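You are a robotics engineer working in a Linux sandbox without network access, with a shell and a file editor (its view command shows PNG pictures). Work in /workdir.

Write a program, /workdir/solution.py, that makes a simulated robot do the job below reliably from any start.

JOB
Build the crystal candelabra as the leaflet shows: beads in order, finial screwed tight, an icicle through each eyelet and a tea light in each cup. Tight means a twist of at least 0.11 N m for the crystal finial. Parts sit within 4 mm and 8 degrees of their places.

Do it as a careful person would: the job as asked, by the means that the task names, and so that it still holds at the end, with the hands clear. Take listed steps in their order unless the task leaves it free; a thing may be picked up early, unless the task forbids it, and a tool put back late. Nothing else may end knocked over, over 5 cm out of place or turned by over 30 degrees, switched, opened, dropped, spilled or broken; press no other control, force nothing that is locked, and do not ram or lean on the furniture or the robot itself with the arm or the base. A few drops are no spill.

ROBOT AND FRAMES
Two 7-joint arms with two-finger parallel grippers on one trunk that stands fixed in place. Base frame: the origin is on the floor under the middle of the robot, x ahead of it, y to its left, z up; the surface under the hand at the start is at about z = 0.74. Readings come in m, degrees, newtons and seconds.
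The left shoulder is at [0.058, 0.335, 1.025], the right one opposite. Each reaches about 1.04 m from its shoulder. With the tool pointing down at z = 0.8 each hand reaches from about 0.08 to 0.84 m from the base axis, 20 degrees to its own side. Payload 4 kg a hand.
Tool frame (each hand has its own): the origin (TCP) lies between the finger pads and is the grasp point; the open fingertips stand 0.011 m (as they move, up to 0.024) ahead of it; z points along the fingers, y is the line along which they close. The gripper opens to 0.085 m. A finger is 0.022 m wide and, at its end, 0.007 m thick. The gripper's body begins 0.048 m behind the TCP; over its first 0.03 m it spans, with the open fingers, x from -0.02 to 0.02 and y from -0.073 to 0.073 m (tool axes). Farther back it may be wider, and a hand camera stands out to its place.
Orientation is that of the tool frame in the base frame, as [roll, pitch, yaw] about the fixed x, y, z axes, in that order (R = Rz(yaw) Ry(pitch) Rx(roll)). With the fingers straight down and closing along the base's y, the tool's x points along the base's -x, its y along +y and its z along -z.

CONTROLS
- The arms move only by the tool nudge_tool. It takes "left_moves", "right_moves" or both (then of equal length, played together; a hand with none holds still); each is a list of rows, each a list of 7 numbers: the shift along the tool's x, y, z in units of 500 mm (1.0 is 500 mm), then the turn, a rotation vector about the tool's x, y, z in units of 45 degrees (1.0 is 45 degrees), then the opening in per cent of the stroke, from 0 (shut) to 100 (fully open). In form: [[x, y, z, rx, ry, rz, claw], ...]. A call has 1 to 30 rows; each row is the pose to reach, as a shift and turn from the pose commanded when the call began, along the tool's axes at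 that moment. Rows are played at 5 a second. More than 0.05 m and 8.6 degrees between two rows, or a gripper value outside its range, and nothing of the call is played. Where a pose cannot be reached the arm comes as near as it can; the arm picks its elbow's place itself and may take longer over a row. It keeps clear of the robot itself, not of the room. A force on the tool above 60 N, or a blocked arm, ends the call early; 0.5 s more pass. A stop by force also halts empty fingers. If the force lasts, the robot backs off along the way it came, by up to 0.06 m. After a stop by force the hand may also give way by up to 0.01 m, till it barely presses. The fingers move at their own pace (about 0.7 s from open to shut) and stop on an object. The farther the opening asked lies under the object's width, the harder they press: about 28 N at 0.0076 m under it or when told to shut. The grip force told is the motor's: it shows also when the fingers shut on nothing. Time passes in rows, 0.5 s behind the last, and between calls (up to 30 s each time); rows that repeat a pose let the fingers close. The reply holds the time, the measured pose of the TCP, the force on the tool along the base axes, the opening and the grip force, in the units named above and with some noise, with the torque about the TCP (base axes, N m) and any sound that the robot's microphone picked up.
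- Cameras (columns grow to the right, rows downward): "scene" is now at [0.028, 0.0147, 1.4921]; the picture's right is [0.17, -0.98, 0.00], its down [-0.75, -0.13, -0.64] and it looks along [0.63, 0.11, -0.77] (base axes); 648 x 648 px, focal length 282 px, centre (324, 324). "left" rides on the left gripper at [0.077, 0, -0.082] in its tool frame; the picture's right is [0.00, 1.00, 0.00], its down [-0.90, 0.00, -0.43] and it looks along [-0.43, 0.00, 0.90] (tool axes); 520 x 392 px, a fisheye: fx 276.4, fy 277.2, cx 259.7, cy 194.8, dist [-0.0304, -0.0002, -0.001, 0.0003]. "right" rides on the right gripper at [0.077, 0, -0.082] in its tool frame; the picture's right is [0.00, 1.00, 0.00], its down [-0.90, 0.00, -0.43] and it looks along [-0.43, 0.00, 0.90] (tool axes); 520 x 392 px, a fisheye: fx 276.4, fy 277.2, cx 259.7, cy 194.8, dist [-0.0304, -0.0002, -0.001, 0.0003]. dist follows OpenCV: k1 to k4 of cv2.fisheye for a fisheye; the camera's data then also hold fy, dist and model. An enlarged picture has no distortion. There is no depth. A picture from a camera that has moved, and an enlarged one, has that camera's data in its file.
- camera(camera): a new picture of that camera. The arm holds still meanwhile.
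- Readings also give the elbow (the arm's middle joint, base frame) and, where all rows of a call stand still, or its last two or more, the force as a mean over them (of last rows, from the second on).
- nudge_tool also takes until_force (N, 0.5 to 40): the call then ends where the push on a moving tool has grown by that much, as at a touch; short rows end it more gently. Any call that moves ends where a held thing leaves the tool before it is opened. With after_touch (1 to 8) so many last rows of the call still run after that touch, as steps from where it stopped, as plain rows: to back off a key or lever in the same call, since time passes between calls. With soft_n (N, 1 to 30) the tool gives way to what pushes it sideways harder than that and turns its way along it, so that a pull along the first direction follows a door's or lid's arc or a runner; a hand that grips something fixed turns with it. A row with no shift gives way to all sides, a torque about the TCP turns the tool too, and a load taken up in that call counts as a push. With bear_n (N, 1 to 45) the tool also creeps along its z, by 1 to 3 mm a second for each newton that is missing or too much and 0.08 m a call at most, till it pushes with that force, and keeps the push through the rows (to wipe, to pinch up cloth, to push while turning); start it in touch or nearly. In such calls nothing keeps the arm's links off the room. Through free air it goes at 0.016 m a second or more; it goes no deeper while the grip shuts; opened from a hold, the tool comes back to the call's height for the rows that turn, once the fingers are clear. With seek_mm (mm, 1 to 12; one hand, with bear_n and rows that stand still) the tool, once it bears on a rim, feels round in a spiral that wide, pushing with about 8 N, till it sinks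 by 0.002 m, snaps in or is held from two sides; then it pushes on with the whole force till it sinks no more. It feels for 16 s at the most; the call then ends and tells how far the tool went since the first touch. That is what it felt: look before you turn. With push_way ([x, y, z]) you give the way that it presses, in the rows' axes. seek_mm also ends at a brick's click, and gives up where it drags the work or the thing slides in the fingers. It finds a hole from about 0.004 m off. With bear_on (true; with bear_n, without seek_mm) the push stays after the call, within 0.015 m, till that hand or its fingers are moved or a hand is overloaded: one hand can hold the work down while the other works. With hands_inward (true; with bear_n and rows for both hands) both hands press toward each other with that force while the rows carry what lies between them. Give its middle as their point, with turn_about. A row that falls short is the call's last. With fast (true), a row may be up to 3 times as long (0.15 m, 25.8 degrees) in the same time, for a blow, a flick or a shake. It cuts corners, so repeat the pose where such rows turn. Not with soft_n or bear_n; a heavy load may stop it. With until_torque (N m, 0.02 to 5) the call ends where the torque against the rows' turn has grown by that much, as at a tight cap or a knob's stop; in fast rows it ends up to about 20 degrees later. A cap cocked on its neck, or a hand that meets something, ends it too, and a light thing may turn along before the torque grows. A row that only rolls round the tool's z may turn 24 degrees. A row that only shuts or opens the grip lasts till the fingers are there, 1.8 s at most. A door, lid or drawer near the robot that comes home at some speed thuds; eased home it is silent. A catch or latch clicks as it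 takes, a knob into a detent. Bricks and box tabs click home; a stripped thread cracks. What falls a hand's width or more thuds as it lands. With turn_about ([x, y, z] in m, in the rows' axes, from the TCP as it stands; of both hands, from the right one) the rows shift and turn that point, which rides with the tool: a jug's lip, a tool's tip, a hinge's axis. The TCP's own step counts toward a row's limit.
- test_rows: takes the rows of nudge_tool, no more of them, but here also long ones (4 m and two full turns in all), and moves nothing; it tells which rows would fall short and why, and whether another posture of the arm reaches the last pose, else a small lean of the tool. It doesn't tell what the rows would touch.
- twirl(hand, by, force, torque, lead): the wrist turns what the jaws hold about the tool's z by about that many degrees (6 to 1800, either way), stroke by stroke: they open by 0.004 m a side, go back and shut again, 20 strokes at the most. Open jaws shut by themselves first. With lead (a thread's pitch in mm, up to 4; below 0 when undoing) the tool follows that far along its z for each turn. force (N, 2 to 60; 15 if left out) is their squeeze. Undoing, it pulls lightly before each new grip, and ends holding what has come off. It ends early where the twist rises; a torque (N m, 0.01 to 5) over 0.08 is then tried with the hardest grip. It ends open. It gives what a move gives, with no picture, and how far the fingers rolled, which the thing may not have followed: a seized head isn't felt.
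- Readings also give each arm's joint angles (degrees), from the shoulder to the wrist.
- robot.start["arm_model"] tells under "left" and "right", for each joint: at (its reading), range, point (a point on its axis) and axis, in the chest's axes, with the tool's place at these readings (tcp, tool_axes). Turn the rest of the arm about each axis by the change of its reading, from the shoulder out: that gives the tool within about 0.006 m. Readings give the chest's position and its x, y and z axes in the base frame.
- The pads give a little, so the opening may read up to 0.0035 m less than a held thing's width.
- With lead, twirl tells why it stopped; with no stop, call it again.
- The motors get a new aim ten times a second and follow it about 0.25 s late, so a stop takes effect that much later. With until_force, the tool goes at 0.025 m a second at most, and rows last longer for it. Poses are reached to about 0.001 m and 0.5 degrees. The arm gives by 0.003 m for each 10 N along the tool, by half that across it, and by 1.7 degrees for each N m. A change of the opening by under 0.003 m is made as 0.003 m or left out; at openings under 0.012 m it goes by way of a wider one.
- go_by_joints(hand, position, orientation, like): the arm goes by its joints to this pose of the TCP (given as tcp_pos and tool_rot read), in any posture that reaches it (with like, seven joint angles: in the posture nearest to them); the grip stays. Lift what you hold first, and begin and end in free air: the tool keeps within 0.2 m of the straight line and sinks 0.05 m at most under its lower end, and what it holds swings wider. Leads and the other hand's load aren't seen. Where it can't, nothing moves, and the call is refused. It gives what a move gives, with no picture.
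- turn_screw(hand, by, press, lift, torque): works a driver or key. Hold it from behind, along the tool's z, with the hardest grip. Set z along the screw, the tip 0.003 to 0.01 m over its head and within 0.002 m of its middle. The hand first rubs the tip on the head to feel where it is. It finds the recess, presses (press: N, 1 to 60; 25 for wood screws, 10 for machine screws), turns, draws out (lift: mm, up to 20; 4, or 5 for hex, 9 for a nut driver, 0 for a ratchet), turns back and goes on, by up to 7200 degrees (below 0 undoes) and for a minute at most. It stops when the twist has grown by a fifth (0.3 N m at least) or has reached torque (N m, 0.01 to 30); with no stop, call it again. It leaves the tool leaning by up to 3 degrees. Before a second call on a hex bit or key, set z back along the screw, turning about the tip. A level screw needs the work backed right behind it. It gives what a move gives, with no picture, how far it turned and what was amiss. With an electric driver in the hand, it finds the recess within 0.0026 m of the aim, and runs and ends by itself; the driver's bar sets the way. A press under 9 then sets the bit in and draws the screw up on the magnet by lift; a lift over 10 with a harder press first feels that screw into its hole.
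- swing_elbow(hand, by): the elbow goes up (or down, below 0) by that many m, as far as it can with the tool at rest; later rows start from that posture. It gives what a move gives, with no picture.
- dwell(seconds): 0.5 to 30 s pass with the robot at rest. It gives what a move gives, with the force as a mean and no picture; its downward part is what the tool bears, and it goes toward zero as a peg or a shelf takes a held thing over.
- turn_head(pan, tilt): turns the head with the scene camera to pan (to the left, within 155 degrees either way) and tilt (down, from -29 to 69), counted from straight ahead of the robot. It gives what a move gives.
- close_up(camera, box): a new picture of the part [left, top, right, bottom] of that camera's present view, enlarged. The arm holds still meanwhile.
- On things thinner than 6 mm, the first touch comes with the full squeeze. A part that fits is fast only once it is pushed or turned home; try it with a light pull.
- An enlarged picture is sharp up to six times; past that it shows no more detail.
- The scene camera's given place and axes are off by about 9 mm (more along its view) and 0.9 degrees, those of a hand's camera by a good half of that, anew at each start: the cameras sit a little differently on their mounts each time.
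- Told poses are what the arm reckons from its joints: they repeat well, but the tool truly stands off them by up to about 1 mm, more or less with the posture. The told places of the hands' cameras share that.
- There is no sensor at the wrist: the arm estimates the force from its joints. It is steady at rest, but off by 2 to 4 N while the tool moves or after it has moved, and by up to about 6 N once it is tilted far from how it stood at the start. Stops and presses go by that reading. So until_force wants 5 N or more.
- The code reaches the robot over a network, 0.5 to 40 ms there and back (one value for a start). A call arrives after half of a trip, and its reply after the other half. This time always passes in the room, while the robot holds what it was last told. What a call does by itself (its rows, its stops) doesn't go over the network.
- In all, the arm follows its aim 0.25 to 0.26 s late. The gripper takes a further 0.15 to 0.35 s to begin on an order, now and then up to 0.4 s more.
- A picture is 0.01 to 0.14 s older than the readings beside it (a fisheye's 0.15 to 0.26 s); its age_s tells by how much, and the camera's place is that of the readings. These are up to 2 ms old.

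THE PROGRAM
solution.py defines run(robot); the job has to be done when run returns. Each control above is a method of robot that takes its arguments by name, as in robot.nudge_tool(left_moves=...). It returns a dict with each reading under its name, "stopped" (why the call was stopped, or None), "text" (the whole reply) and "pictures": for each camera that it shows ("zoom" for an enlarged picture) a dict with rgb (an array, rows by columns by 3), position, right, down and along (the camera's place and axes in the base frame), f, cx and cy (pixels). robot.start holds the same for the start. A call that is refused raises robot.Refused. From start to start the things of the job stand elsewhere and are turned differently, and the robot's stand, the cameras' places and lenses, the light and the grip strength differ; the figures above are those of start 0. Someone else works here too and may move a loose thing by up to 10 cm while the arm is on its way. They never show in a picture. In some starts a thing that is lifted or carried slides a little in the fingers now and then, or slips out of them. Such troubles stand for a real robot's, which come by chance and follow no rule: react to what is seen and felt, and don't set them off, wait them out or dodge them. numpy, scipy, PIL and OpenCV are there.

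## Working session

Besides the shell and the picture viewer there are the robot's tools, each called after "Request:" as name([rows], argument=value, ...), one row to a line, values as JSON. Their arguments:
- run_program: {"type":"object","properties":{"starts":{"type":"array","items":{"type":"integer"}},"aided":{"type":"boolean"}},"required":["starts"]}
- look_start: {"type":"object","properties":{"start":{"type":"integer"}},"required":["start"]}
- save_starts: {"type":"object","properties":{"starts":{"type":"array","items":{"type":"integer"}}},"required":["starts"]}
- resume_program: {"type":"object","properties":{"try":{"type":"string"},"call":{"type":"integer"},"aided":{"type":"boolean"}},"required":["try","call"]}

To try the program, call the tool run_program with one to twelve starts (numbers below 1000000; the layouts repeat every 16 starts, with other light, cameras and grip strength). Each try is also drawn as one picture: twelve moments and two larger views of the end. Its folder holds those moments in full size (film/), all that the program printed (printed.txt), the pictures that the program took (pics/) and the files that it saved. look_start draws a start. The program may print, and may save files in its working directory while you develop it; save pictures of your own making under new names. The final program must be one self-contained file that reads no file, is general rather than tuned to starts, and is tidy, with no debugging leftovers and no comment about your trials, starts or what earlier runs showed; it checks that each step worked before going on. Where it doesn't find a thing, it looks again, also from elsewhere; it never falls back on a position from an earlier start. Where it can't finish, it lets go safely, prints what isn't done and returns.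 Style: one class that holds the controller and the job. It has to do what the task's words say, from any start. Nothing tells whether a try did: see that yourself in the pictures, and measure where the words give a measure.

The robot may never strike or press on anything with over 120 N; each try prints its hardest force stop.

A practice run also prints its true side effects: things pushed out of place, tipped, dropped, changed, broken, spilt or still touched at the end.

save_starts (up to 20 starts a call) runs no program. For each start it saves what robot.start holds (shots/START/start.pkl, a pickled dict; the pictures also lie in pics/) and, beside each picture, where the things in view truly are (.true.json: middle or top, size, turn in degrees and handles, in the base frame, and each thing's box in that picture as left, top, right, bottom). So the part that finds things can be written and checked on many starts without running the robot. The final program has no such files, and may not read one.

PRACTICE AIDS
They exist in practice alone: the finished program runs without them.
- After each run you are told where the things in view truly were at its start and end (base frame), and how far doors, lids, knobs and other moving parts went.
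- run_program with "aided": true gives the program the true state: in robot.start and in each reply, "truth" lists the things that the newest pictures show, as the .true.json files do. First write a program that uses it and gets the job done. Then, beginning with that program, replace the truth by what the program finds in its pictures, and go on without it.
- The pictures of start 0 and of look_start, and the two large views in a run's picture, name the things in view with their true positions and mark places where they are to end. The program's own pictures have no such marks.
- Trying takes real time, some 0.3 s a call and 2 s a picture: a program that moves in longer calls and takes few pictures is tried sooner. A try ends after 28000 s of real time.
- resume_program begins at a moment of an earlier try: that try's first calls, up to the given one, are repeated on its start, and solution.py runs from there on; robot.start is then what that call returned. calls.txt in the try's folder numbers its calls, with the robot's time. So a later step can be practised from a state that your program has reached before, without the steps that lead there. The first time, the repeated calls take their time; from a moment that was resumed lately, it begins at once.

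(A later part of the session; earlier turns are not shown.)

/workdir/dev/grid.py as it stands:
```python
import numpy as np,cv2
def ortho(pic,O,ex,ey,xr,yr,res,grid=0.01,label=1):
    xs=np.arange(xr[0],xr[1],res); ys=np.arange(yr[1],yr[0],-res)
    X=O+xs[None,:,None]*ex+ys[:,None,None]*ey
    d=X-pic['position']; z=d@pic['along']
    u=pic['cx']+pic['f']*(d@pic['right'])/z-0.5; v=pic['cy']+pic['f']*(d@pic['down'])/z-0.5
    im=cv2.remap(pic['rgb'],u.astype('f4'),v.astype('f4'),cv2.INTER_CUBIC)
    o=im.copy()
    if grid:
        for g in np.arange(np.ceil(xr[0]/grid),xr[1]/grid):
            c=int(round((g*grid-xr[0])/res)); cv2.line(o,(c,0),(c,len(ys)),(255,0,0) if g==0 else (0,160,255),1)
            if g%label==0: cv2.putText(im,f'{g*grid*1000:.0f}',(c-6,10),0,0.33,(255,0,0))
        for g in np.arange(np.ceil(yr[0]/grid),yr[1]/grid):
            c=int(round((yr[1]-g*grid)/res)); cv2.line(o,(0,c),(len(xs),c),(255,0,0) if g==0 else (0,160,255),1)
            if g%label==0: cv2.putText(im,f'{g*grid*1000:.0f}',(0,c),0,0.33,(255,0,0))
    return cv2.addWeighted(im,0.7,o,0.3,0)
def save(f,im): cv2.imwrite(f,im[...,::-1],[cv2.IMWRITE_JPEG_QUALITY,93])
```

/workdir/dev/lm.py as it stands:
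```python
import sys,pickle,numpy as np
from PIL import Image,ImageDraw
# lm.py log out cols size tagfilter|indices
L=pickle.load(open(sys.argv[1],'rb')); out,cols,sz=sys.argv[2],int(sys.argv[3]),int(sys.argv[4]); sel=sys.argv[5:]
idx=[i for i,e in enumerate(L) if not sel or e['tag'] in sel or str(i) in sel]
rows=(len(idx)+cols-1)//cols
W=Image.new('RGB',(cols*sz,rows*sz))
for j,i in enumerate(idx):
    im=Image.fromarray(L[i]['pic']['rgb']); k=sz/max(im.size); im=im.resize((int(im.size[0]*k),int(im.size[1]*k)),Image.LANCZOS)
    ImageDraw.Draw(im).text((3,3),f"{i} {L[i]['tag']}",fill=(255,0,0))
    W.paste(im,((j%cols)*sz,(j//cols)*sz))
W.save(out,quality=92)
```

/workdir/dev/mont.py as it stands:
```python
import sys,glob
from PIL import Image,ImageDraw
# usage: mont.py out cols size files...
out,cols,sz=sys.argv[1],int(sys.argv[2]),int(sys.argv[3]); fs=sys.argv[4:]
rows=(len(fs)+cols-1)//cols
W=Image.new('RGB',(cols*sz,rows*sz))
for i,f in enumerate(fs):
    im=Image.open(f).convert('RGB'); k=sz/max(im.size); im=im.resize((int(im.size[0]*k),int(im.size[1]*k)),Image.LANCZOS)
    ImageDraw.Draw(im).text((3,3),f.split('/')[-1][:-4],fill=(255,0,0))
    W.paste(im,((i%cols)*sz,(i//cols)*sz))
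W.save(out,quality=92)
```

```bash
cd /workdir; ls runs/006_start0/film runs/006_start11/film; python3 dev/mont.py m.jpg 3 520 runs/006_start0/film/0[456]*.png runs/006_start11/film/0[256]*.png; python3 - <<'E'
import pickle,numpy as np
for s in (0,11):
  L=pickle.load(open(f'/workdir/runs/006_start{s}/log.pkl','rb'))
  for i,e in enumerate(L):
    if e['tag']!='fish' and e['hand']=='right': print(i,e['hand'],e['pose'][0],e['q'],e['elbow'])
E
```

```text
runs/006_start0/film:
00_0s.png
01_11s.png
02_16s.png
03_28s.png
04_39s.png
05_44s.png
06_55s.png
07_61s.png
08_74s.png
09_86s.png
10_93s.png
11_103s.png

runs/006_start11/film:
00_0s.png
01_11s.png
02_17s.png
03_30s.png
04_36s.png
05_48s.png
06_54s.png
07_66s.png
08_71s.png
09_85s.png
10_92s.png
11_99s.png
1 right [ 0.4594 -0.2004  1.0504] [-10.8, 20.2, -40.6, 86.2, 13.2, 78.5, 149.4] [0.197, -0.3628, 1.4211]
3 right [ 0.4603 -0.2999  1.1197] [-24.4, 15.6, -39.1, 78.4, 9.8, 89.4, 166.2] [0.1571, -0.381, 1.4309]
5 right [ 0.46   -0.0999  1.0501] [7.4, 18.1, -40.1, 90.7, 25.7, 68.4, 116.6] [0.186, -0.3211, 1.4259]
7 right [ 0.5206 -0.2002  1.0506] [-4.3, 43.2, -38.4, 52.8, 13.3, 107.1, 142.7] [0.344, -0.358, 1.3339]
9 right [ 0.4993 -0.1505  1.0497] [8.9, 24.3, -20.9, 76.5, 8.6, 80.3, 60.7] [0.2299, -0.3089, 1.4089]
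11 right [ 0.5003 -0.1498  1.0498] [20.6, 30.0, -17.5, 69.1, 20.6, 91.7, 52.3] [0.257, -0.262, 1.39]
13 right [ 0.5    -0.1499  1.0496] [19.9, 23.3, -3.3, 76.3, 1.2, 80.5, -12.9] [0.2178, -0.2779, 1.4111]
15 right [ 0.5001 -0.1498  1.0502] [22.1, 13.1, -3.2, 92.8, 5.4, 59.5, -17.4] [0.15, -0.2992, 1.435]
17 right [ 0.4995 -0.1995  1.0503] [25.5, 20.8, 13.4, 80.2, -4.6, 79.5, -91.9] [0.199, -0.27, 1.4181]
19 right [ 0.4997 -0.2001  1.0499] [8.2, 21.6, -11.9, 79.5, 4.2, 79.5, 29.7] [0.213, -0.314, 1.417]
20 right [ 0.4205 -0.1207  1.1003] [0.4, 27.4, -39.9, 68.8, 5.5, 98.6, 127.0] [0.2501, -0.3351, 1.4]
21 right [ 0.5988 -0.1201  1.0574] [14.9, 54.4, -12.4, 20.3, 0.9, 117.5, 142.2] [0.3908, -0.2481, 1.271]
22 right [ 0.6245 -0.2136  1.0498] [6.4, 55.3, -11.9, 19.8, 2.8, 118.3, 151.7] [0.404, -0.2968, 1.2651]
23 right [ 0.42   -0.3998  1.0981] [-19.1, 18.9, -10.5, 76.2, 1.6, 99.9, 173.8] [0.186, -0.379, 1.4229]
1 right [ 0.4598 -0.2     1.0502] [66.7, 29.1, 77.9, 88.8, -28.7, 85.2, -168.1] [0.1529, -0.1409, 1.3889]
3 right [ 0.4604 -0.2999  1.1201] [55.7, 23.0, 79.0, 80.9, -22.6, 94.2, -159.4] [0.1649, -0.195, 1.4101]
5 right [ 0.4594 -0.1001  1.0499] [88.4, 50.8, 109.3, 93.8, -50.4, 87.1, -172.9] [0.083, -0.0011, 1.286]
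7 right [ 0.5186 -0.2007  1.0487] [36.9, 48.0, 67.8, 56.6, -42.4, 117.6, -175.3] [0.319, -0.1469, 1.302]
9 right [ 0.5186 -0.2007  1.0487] [36.9, 48.0, 67.8, 56.5, -42.4, 117.6, -175.3] [0.319, -0.1469, 1.302]
11 right [ 0.5169 -0.2     1.0472] [40.2, 49.4, 75.4, 59.4, -45.8, 117.5, -175.4] [0.3139, -0.1291, 1.2939]
13 right [ 0.5159 -0.2     1.0463] [40.4, 49.3, 75.5, 60.0, -45.8, 117.3, -175.6] [0.3132, -0.1279, 1.2939]
15 right [ 0.5149 -0.2005  1.0458] [41.3, 49.7, 77.7, 61.2, -46.9, 117.3, -175.3] [0.311, -0.123, 1.2919]
17 right [ 0.5001 -0.2002  1.0502] [52.5, 27.8, 58.7, 81.0, -23.5, 84.3, -74.5] [0.189, -0.1751, 1.394]
19 right [ 0.4999 -0.2     1.0499] [34.7, 21.5, 27.6, 80.9, -10.3, 79.8, 43.0] [0.1929, -0.246, 1.415]
20 right [ 0.42   -0.12    1.0995] [25.3, 22.8, 3.1, 69.7, -10.1, 99.6, 142.0] [0.2101, -0.2649, 1.412]
21 right [ 0.598  -0.1198  1.0583] [15.2, 54.5, -11.2, 19.9, 0.1, 117.9, 142.4] [0.3909, -0.2461, 1.2701]
22 right [ 0.6274 -0.2256  1.0513] [6.7, 54.3, -2.7, 20.8, -4.4, 117.7, 154.7] [0.4, -0.2949, 1.2699]
23 right [ 0.4204 -0.3993  1.099 ] [-14.2, 18.5, -3.6, 76.2, 0.1, 100.0, 175.9] [0.1881, -0.3681, 1.4238]
```

View /workdir/m.jpg

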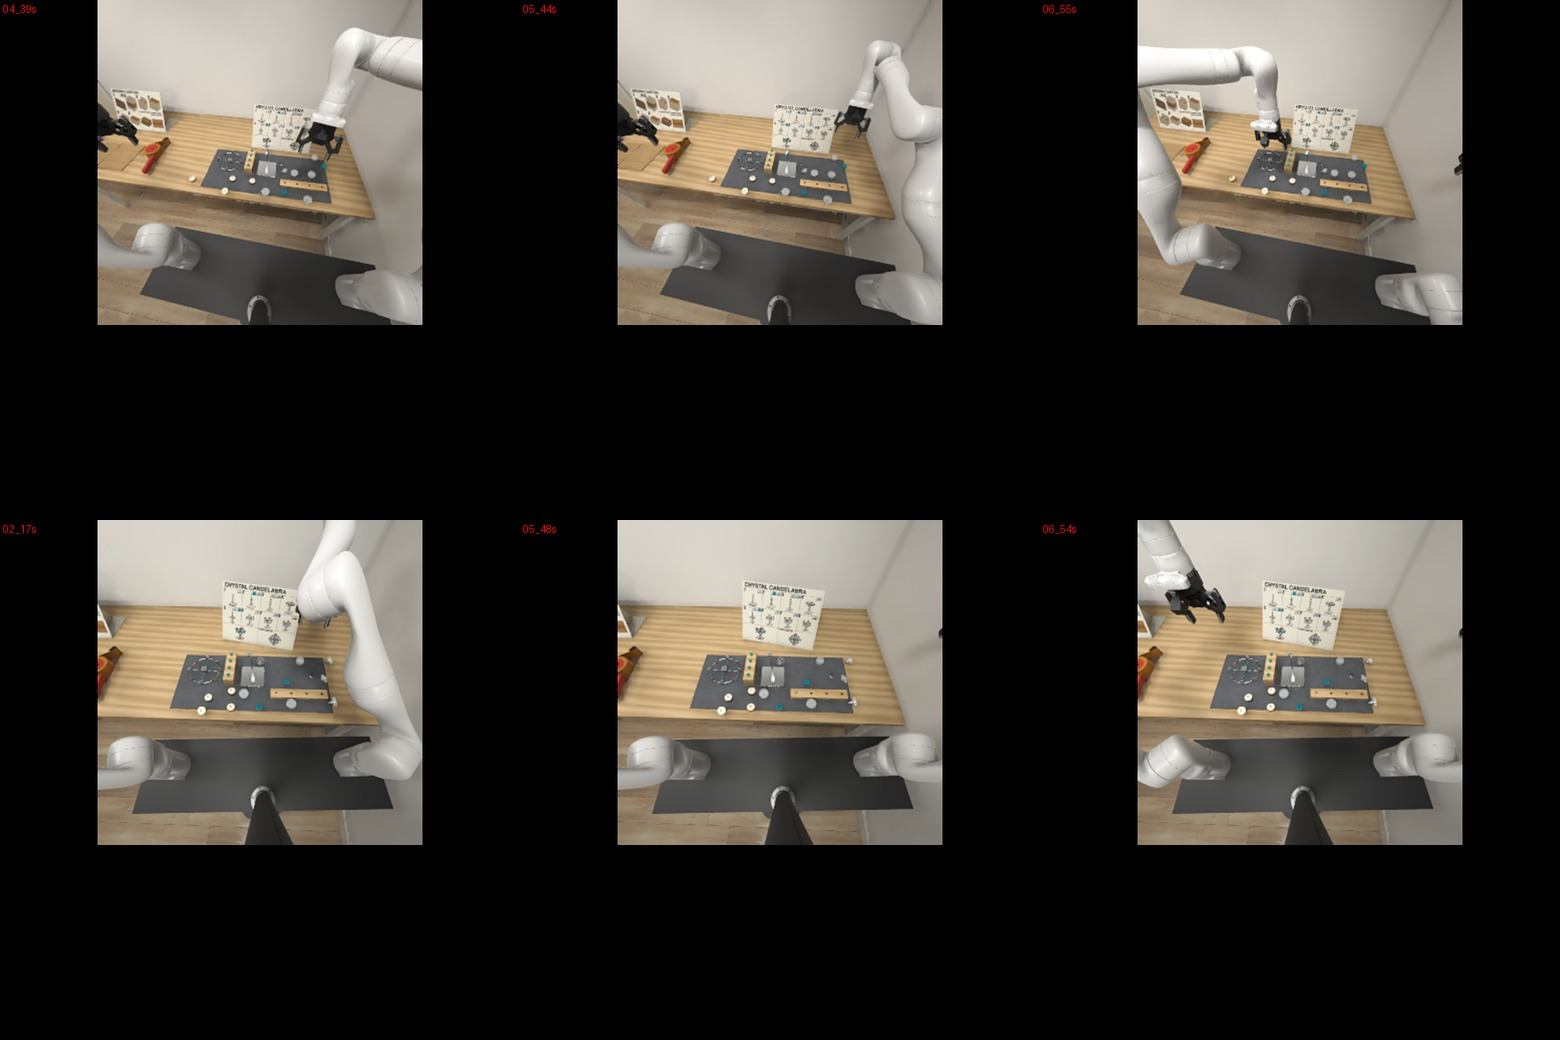

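```bash
cd /workdir; python3 - <<'E'
import sys; sys.path.insert(0,'dev')
from grid import *; import pickle
ims=[]
for s in range(16):
    d=pickle.load(open(f'shots/{s}/start.pkl','rb'))
    print(s,d['left_joint angles'],d['right_joint angles'])
    ims.append(ortho(d['pictures']['scene'],np.array([0,0,0.742]),np.array([0,-1.,0]),np.array([1.,0,0]),(-.7,.8),(.15,1.1),0.0033,grid=0.1,label=2))
save('m.jpg',np.vstack([np.hstack(ims[i:i+4]) for i in range(0,16,4)]))
E
```

```text
0 [-16.2, 30.7, -55.5, 76.9, 25.0, 84.9, 142.6] [-0.5, 22.0, -41.3, 84.1, 14.6, 79.4, 138.7]
1 [9.4, 36.7, -33.4, 69.2, 19.6, 79.5, 139.1] [36.2, 31.3, 66.4, 88.6, -29.0, 79.3, -147.4]
2 [-0.3, 33.0, -39.4, 74.5, 20.6, 79.5, 141.8] [-40.4, 33.5, -71.8, 83.9, 31.8, 85.2, 148.8]
3 [-35.3, 36.7, -74.5, 92.4, 35.9, 78.8, 136.4] [1.5, 18.9, -36.5, 78.5, 11.1, 86.1, 142.8]
4 [19.5, 33.8, 54.8, 76.6, -27.3, 83.1, -146.4] [18.8, 23.2, -22.1, 72.7, 8.6, 85.6, 140.2]
5 [0.8, 19.1, -36.7, 82.4, 11.4, 82.2, 142.5] [-37.3, 30.6, -74.9, 83.4, 29.4, 88.0, 143.7]
6 [0.2, 19.6, -37.2, 85.0, 12.0, 79.4, 141.8] [-39.8, 39.4, -80.7, 82.6, 38.8, 89.8, 141.6]
7 [6.5, 22.3, -34.5, 80.7, 12.6, 80.8, 139.0] [27.0, 38.0, 58.8, 76.3, -32.1, 82.9, -150.1]
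8 [-3.1, 30.7, -39.0, 77.1, 19.2, 78.8, 144.4] [-5.2, 16.9, -40.3, 82.4, 10.9, 84.7, 145.1]
9 [14.3, 20.3, -22.4, 79.8, 7.7, 81.4, 143.4] [-31.7, 31.6, -68.4, 86.8, 29.6, 81.6, 141.9]
10 [-16.6, 23.7, -40.5, 88.8, 15.9, 73.4, 153.9] [2.4, 33.6, -37.0, 74.0, 19.8, 78.6, 141.5]
11 [-12.1, 33.8, -52.4, 80.8, 26.9, 78.3, 139.1] [33.7, 33.2, 65.5, 80.3, -30.1, 85.2, -149.8]
12 [-18.6, 32.5, -55.0, 86.1, 27.1, 75.5, 140.9] [-17.5, 29.9, -51.9, 83.9, 23.7, 77.5, 144.2]
13 [4.6, 18.5, -31.9, 80.4, 9.7, 83.8, 143.9] [-29.5, 16.2, -62.7, 89.8, 14.4, 82.8, 145.9]
14 [-30.5, 28.1, -64.8, 83.0, 25.5, 84.6, 146.2] [-0.1, 20.1, -38.7, 83.2, 12.6, 81.0, 141.2]
15 [21.8, 24.5, -17.6, 79.6, 7.4, 77.0, 140.4] [50.3, 22.6, 81.1, 93.8, -22.4, 83.0, -147.1]
```

View /workdir/m.jpg

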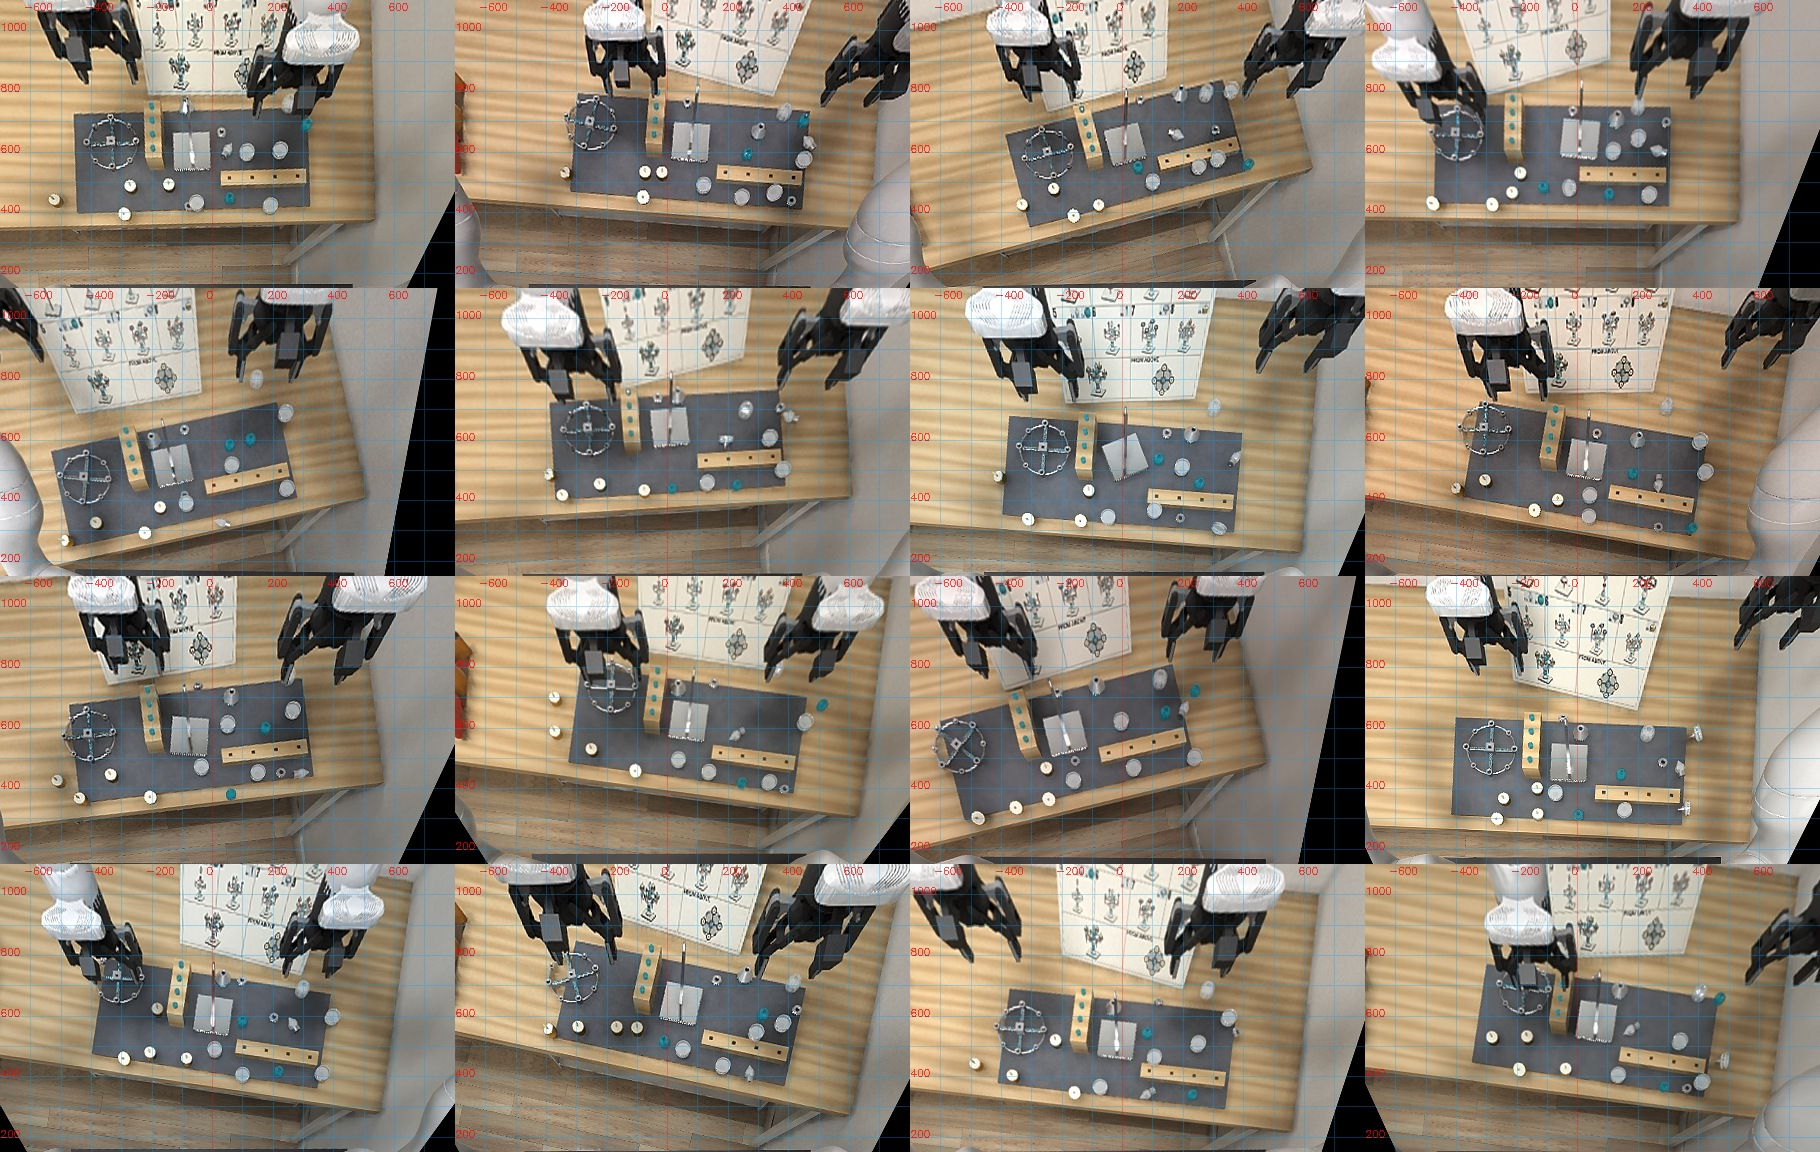

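```bash
cd /workdir; cat > dev/cal0.py <<'E'
import sys,pickle,time,numpy as np,cv2
from scipy.spatial.transform import Rotation as Rot
from scipy.optimize import least_squares
def rays(pic,uv):
    x=(uv[:,0]+0.5-pic['cx'])/pic['f']; y=(uv[:,1]+0.5-pic['cy'])/pic.get('fy',pic['f'])
    if 'dist' in pic:
        td=np.hypot(x,y); th=td.copy(); k=pic['dist']
        for _ in range(6): th=td/(1+k[0]*th**2+k[1]*th**4+k[2]*th**6+k[3]*th**8)
        s=np.sin(th)/np.maximum(td,1e-9); return np.c_[x*s,y*s,np.cos(th)]
    v=np.c_[x,y,np.ones(len(x))]; return v/np.linalg.norm(v,axis=1)[:,None]
def calib(pics,verbose=True,per=False):
    sift=cv2.SIFT_create(1500,contrastThreshold=0.02,enable_precise_upscale=True)
    F=[]
    for p in pics:
        g=cv2.cvtColor(p['rgb'],cv2.COLOR_RGB2GRAY)
        kp,de=sift.detectAndCompute(g,None)
        uv=np.array([k.pt for k in kp]); sz=np.array([k.size for k in kp])
        F.append((rays(p,uv),de,sz,np.c_[p['right'],p['down'],p['along']],np.array(p['position'])))
    bf=cv2.BFMatcher(); M=[]
    for i in range(len(F)):
        for j in range(i):
            if np.linalg.norm(F[i][4]-F[j][4])<0.03: continue
            for a,b in bf.knnMatch(F[i][1],F[j][1],k=2):
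                if a.distance<0.75*b.distance and F[i][2][a.queryIdx]<12: M.append((i,j,*F[i][0][a.queryIdx],*F[j][0][a.trainIdx]))
    M=np.array(M); I=M[:,0].astype(int); J=M[:,1].astype(int); A=M[:,2:5]; B=M[:,5:8]
    Rs=np.array([f[3] for f in F]); Ps=np.array([f[4] for f in F])
    def geo(x):
        R=Rs@Rot.from_rotvec(x[3:6]).as_matrix(); P=Ps+Rs@x[:3]
        if len(x)>6: P=P+x[6:].reshape(-1,3)
        a=np.einsum('nij,nj->ni',R[I],A); b=np.einsum('nij,nj->ni',R[J],B); t=P[J]-P[I]
        n=np.cross(a,b); nn=np.linalg.norm(n,axis=1)+1e-9
        da=np.einsum('ni,ni->n',np.cross(t,b),n)/nn**2; db=np.einsum('ni,ni->n',np.cross(t,a),n)/nn**2
        e=np.einsum('ni,ni->n',t,n)/np.sqrt((np.cross(t,a)**2).sum(1)+(np.cross(t,b)**2).sum(1)+1e-12)
        return e,da,db
    e,da,db=geo(np.zeros(6)); ok=(abs(e)<0.05)&(da>0.18)&(db>0.18)&(da<2)&(db<2)
    I,J,A,B=I[ok],J[ok],A[ok],B[ok]
    x=np.zeros(6)
    for sc in (0.01,0.003,0.001):
        x=least_squares(lambda x:geo(x)[0]/sc,x,loss='cauchy',x_scale=0.01).x
    e=geo(x)[0]
    print(len(M),ok.sum(),'t mm',np.round(x[:3]*1000,2),'r deg',np.round(np.degrees(x[3:6]),3),'med mrad',np.round(np.median(abs(e))*1000,2))
    if per:
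        x=np.r_[x,np.zeros(3*len(F))]
        x=least_squares(lambda x:np.r_[geo(x)[0]/0.001,x[6:]/0.001],x,loss='cauchy',x_scale=0.01).x
        e=geo(x)[0]
        print('   per: t mm',np.round(x[:3]*1000,2),'r deg',np.round(np.degrees(x[3:6]),3),'med mrad',np.round(np.median(abs(e))*1000,2),'offs',np.round(x[6:].reshape(-1,3).std(0)*1000,2))
    return x[:6]
if __name__=='__main__':
  for s in (0,11):
    L=pickle.load(open(f'runs/006_start{s}/log.pkl','rb'))
    for h in('right','left'):
        for tag in('fish','cal'):
            t=time.time(); print(s,h,tag,end=' '); P=[e['pic'] for e in L if e['hand']==h and e['tag']==tag]
            calib(P,per=True)
            print('      half',end=' ');calib(P[::2]); print('      half',end=' ');calib(P[1::2])
E
time python3 dev/cal0.py
```

```text
0 right fish 5296 2113 t mm [-1.56 -1.43 -2.18] r deg [ 0.478 -0.242 -0.203] med mrad 1.16
   per: t mm [-1.93 -1.57 -2.62] r deg [ 0.449 -0.184 -0.221] med mrad 1.08 offs [0.22 0.25 0.49]
      half 1257 603 t mm [-2.06 -0.47 -2.89] r deg [ 0.446 -0.096 -0.54 ] med mrad 0.94
      half 1029 320 t mm [-1.36 -1.7  -2.74] r deg [ 0.482 -0.297 -0.128] med mrad 1.56
0 right cal 2121 1151 t mm [-2.38 -1.62 -2.73] r deg [ 0.487 -0.192 -0.161] med mrad 1.96
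   per: t mm [-2.24 -1.57 -2.3 ] r deg [ 0.492 -0.196 -0.188] med mrad 1.87 offs [0.15 0.18 0.47]
      half 465 226 t mm [-2.92  1.21 -5.73] r deg [ 0.613 -0.039 -0.514] med mrad 3.74
      half 419 201 t mm [-1.44 -0.39 -2.62] r deg [ 0.656 -0.311 -0.155] med mrad 4.88
0 left fish 5121 2701 t mm [-4.33  3.88  4.44] r deg [0.121 0.199 0.136] med mrad 0.98
   per: t mm [-4.29  3.92  4.29] r deg [0.104 0.198 0.186] med mrad 0.92 offs [0.16 0.25 0.41]
      half 1223 682 t mm [-4.09  3.2   5.59] r deg [0.141 0.16  0.152] med mrad 0.82
      half 1040 520 t mm [-4.28  3.93  5.52] r deg [0.14  0.199 0.112] med mrad 1.18
0 left cal 3239 2036 t mm [-5.08  3.44  4.78] r deg [0.101 0.246 0.175] med mrad 0.94
   per: t mm [-5.11  3.45  5.07] r deg [0.1   0.241 0.205] med mrad 0.92 offs [0.12 0.13 0.19]
      half 684 402 t mm [-5.01  2.97  3.72] r deg [-0.029  0.234  0.198] med mrad 1.25
      half 703 432 t mm [-5.21  3.56  5.  ] r deg [0.122 0.277 0.15 ] med mrad 1.16
11 right fish 4987 2399 t mm [ -0.74   1.08 -11.73] r deg [ 0.545  0.128 -0.488] med mrad 1.12
   per: t mm [ -1.38   0.85 -12.41] r deg [ 0.468  0.236 -0.595] med mrad 0.97 offs [0.36 0.16 0.34]
      half 1394 743 t mm [ -1.52   1.52 -12.27] r deg [ 0.52   0.215 -0.542] med mrad 0.98
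      half 916 373 t mm [ -0.46  -1.38 -13.39] r deg [ 0.275  0.082 -0.392] med mrad 1.03
11 right cal 2326 1355 t mm [ -2.07   0.83 -10.72] r deg [ 0.597  0.249 -0.41 ] med mrad 1.81
   per: t mm [ -3.17   1.66 -12.42] r deg [ 0.647  0.492 -0.989] med mrad 1.79 offs [0.62 0.69 0.2 ]
      half 601 358 t mm [ -2.95  -0.18 -13.09] r deg [ 0.319  0.357 -0.612] med mrad 1.78
      half 444 241 t mm [-2.57  0.71 -8.18] r deg [ 0.688  0.372 -0.96 ] med mrad 2.35
11 left fish 4857 2335 t mm [ 4.05  2.2  -8.03] r deg [-0.183  0.245 -0.012] med mrad 1.19
   per: t mm [ 3.89  2.54 -7.98] r deg [-0.162  0.258  0.04 ] med mrad 1.13 offs [0.21 0.18 0.33]
      half 1227 633 t mm [ 4.04  1.59 -6.51] r deg [-0.165  0.239 -0.003] med mrad 1.04
      half 1021 469 t mm [ 3.62  3.48 -6.29] r deg [-0.084  0.227  0.143] med mrad 1.29
11 left cal 2107 1216 t mm [ 3.05  2.09 -7.73] r deg [-0.19   0.338 -0.04 ] med mrad 1.73
   per: t mm [ 3.22  3.   -7.48] r deg [-0.052  0.296  0.022] med mrad 1.64 offs [0.23 0.17 0.38]
      half 393 224 t mm [ 2.48 -0.73 -4.78] r deg [-0.326  0.485 -0.357] med mrad 2.15
      half 519 305 t mm [ 3.21  3.33 -7.31] r deg [-0.044  0.292  0.079] med mrad 1.79
real	0m13.569s
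user	0m20.679s
sys	0m1.166s
```

```bash
cd /workdir; python3 dev/lm.py runs/006_start11/log.pkl m.jpg 3 520 20 23 44 47 0 13
```

```text
(no output)
```

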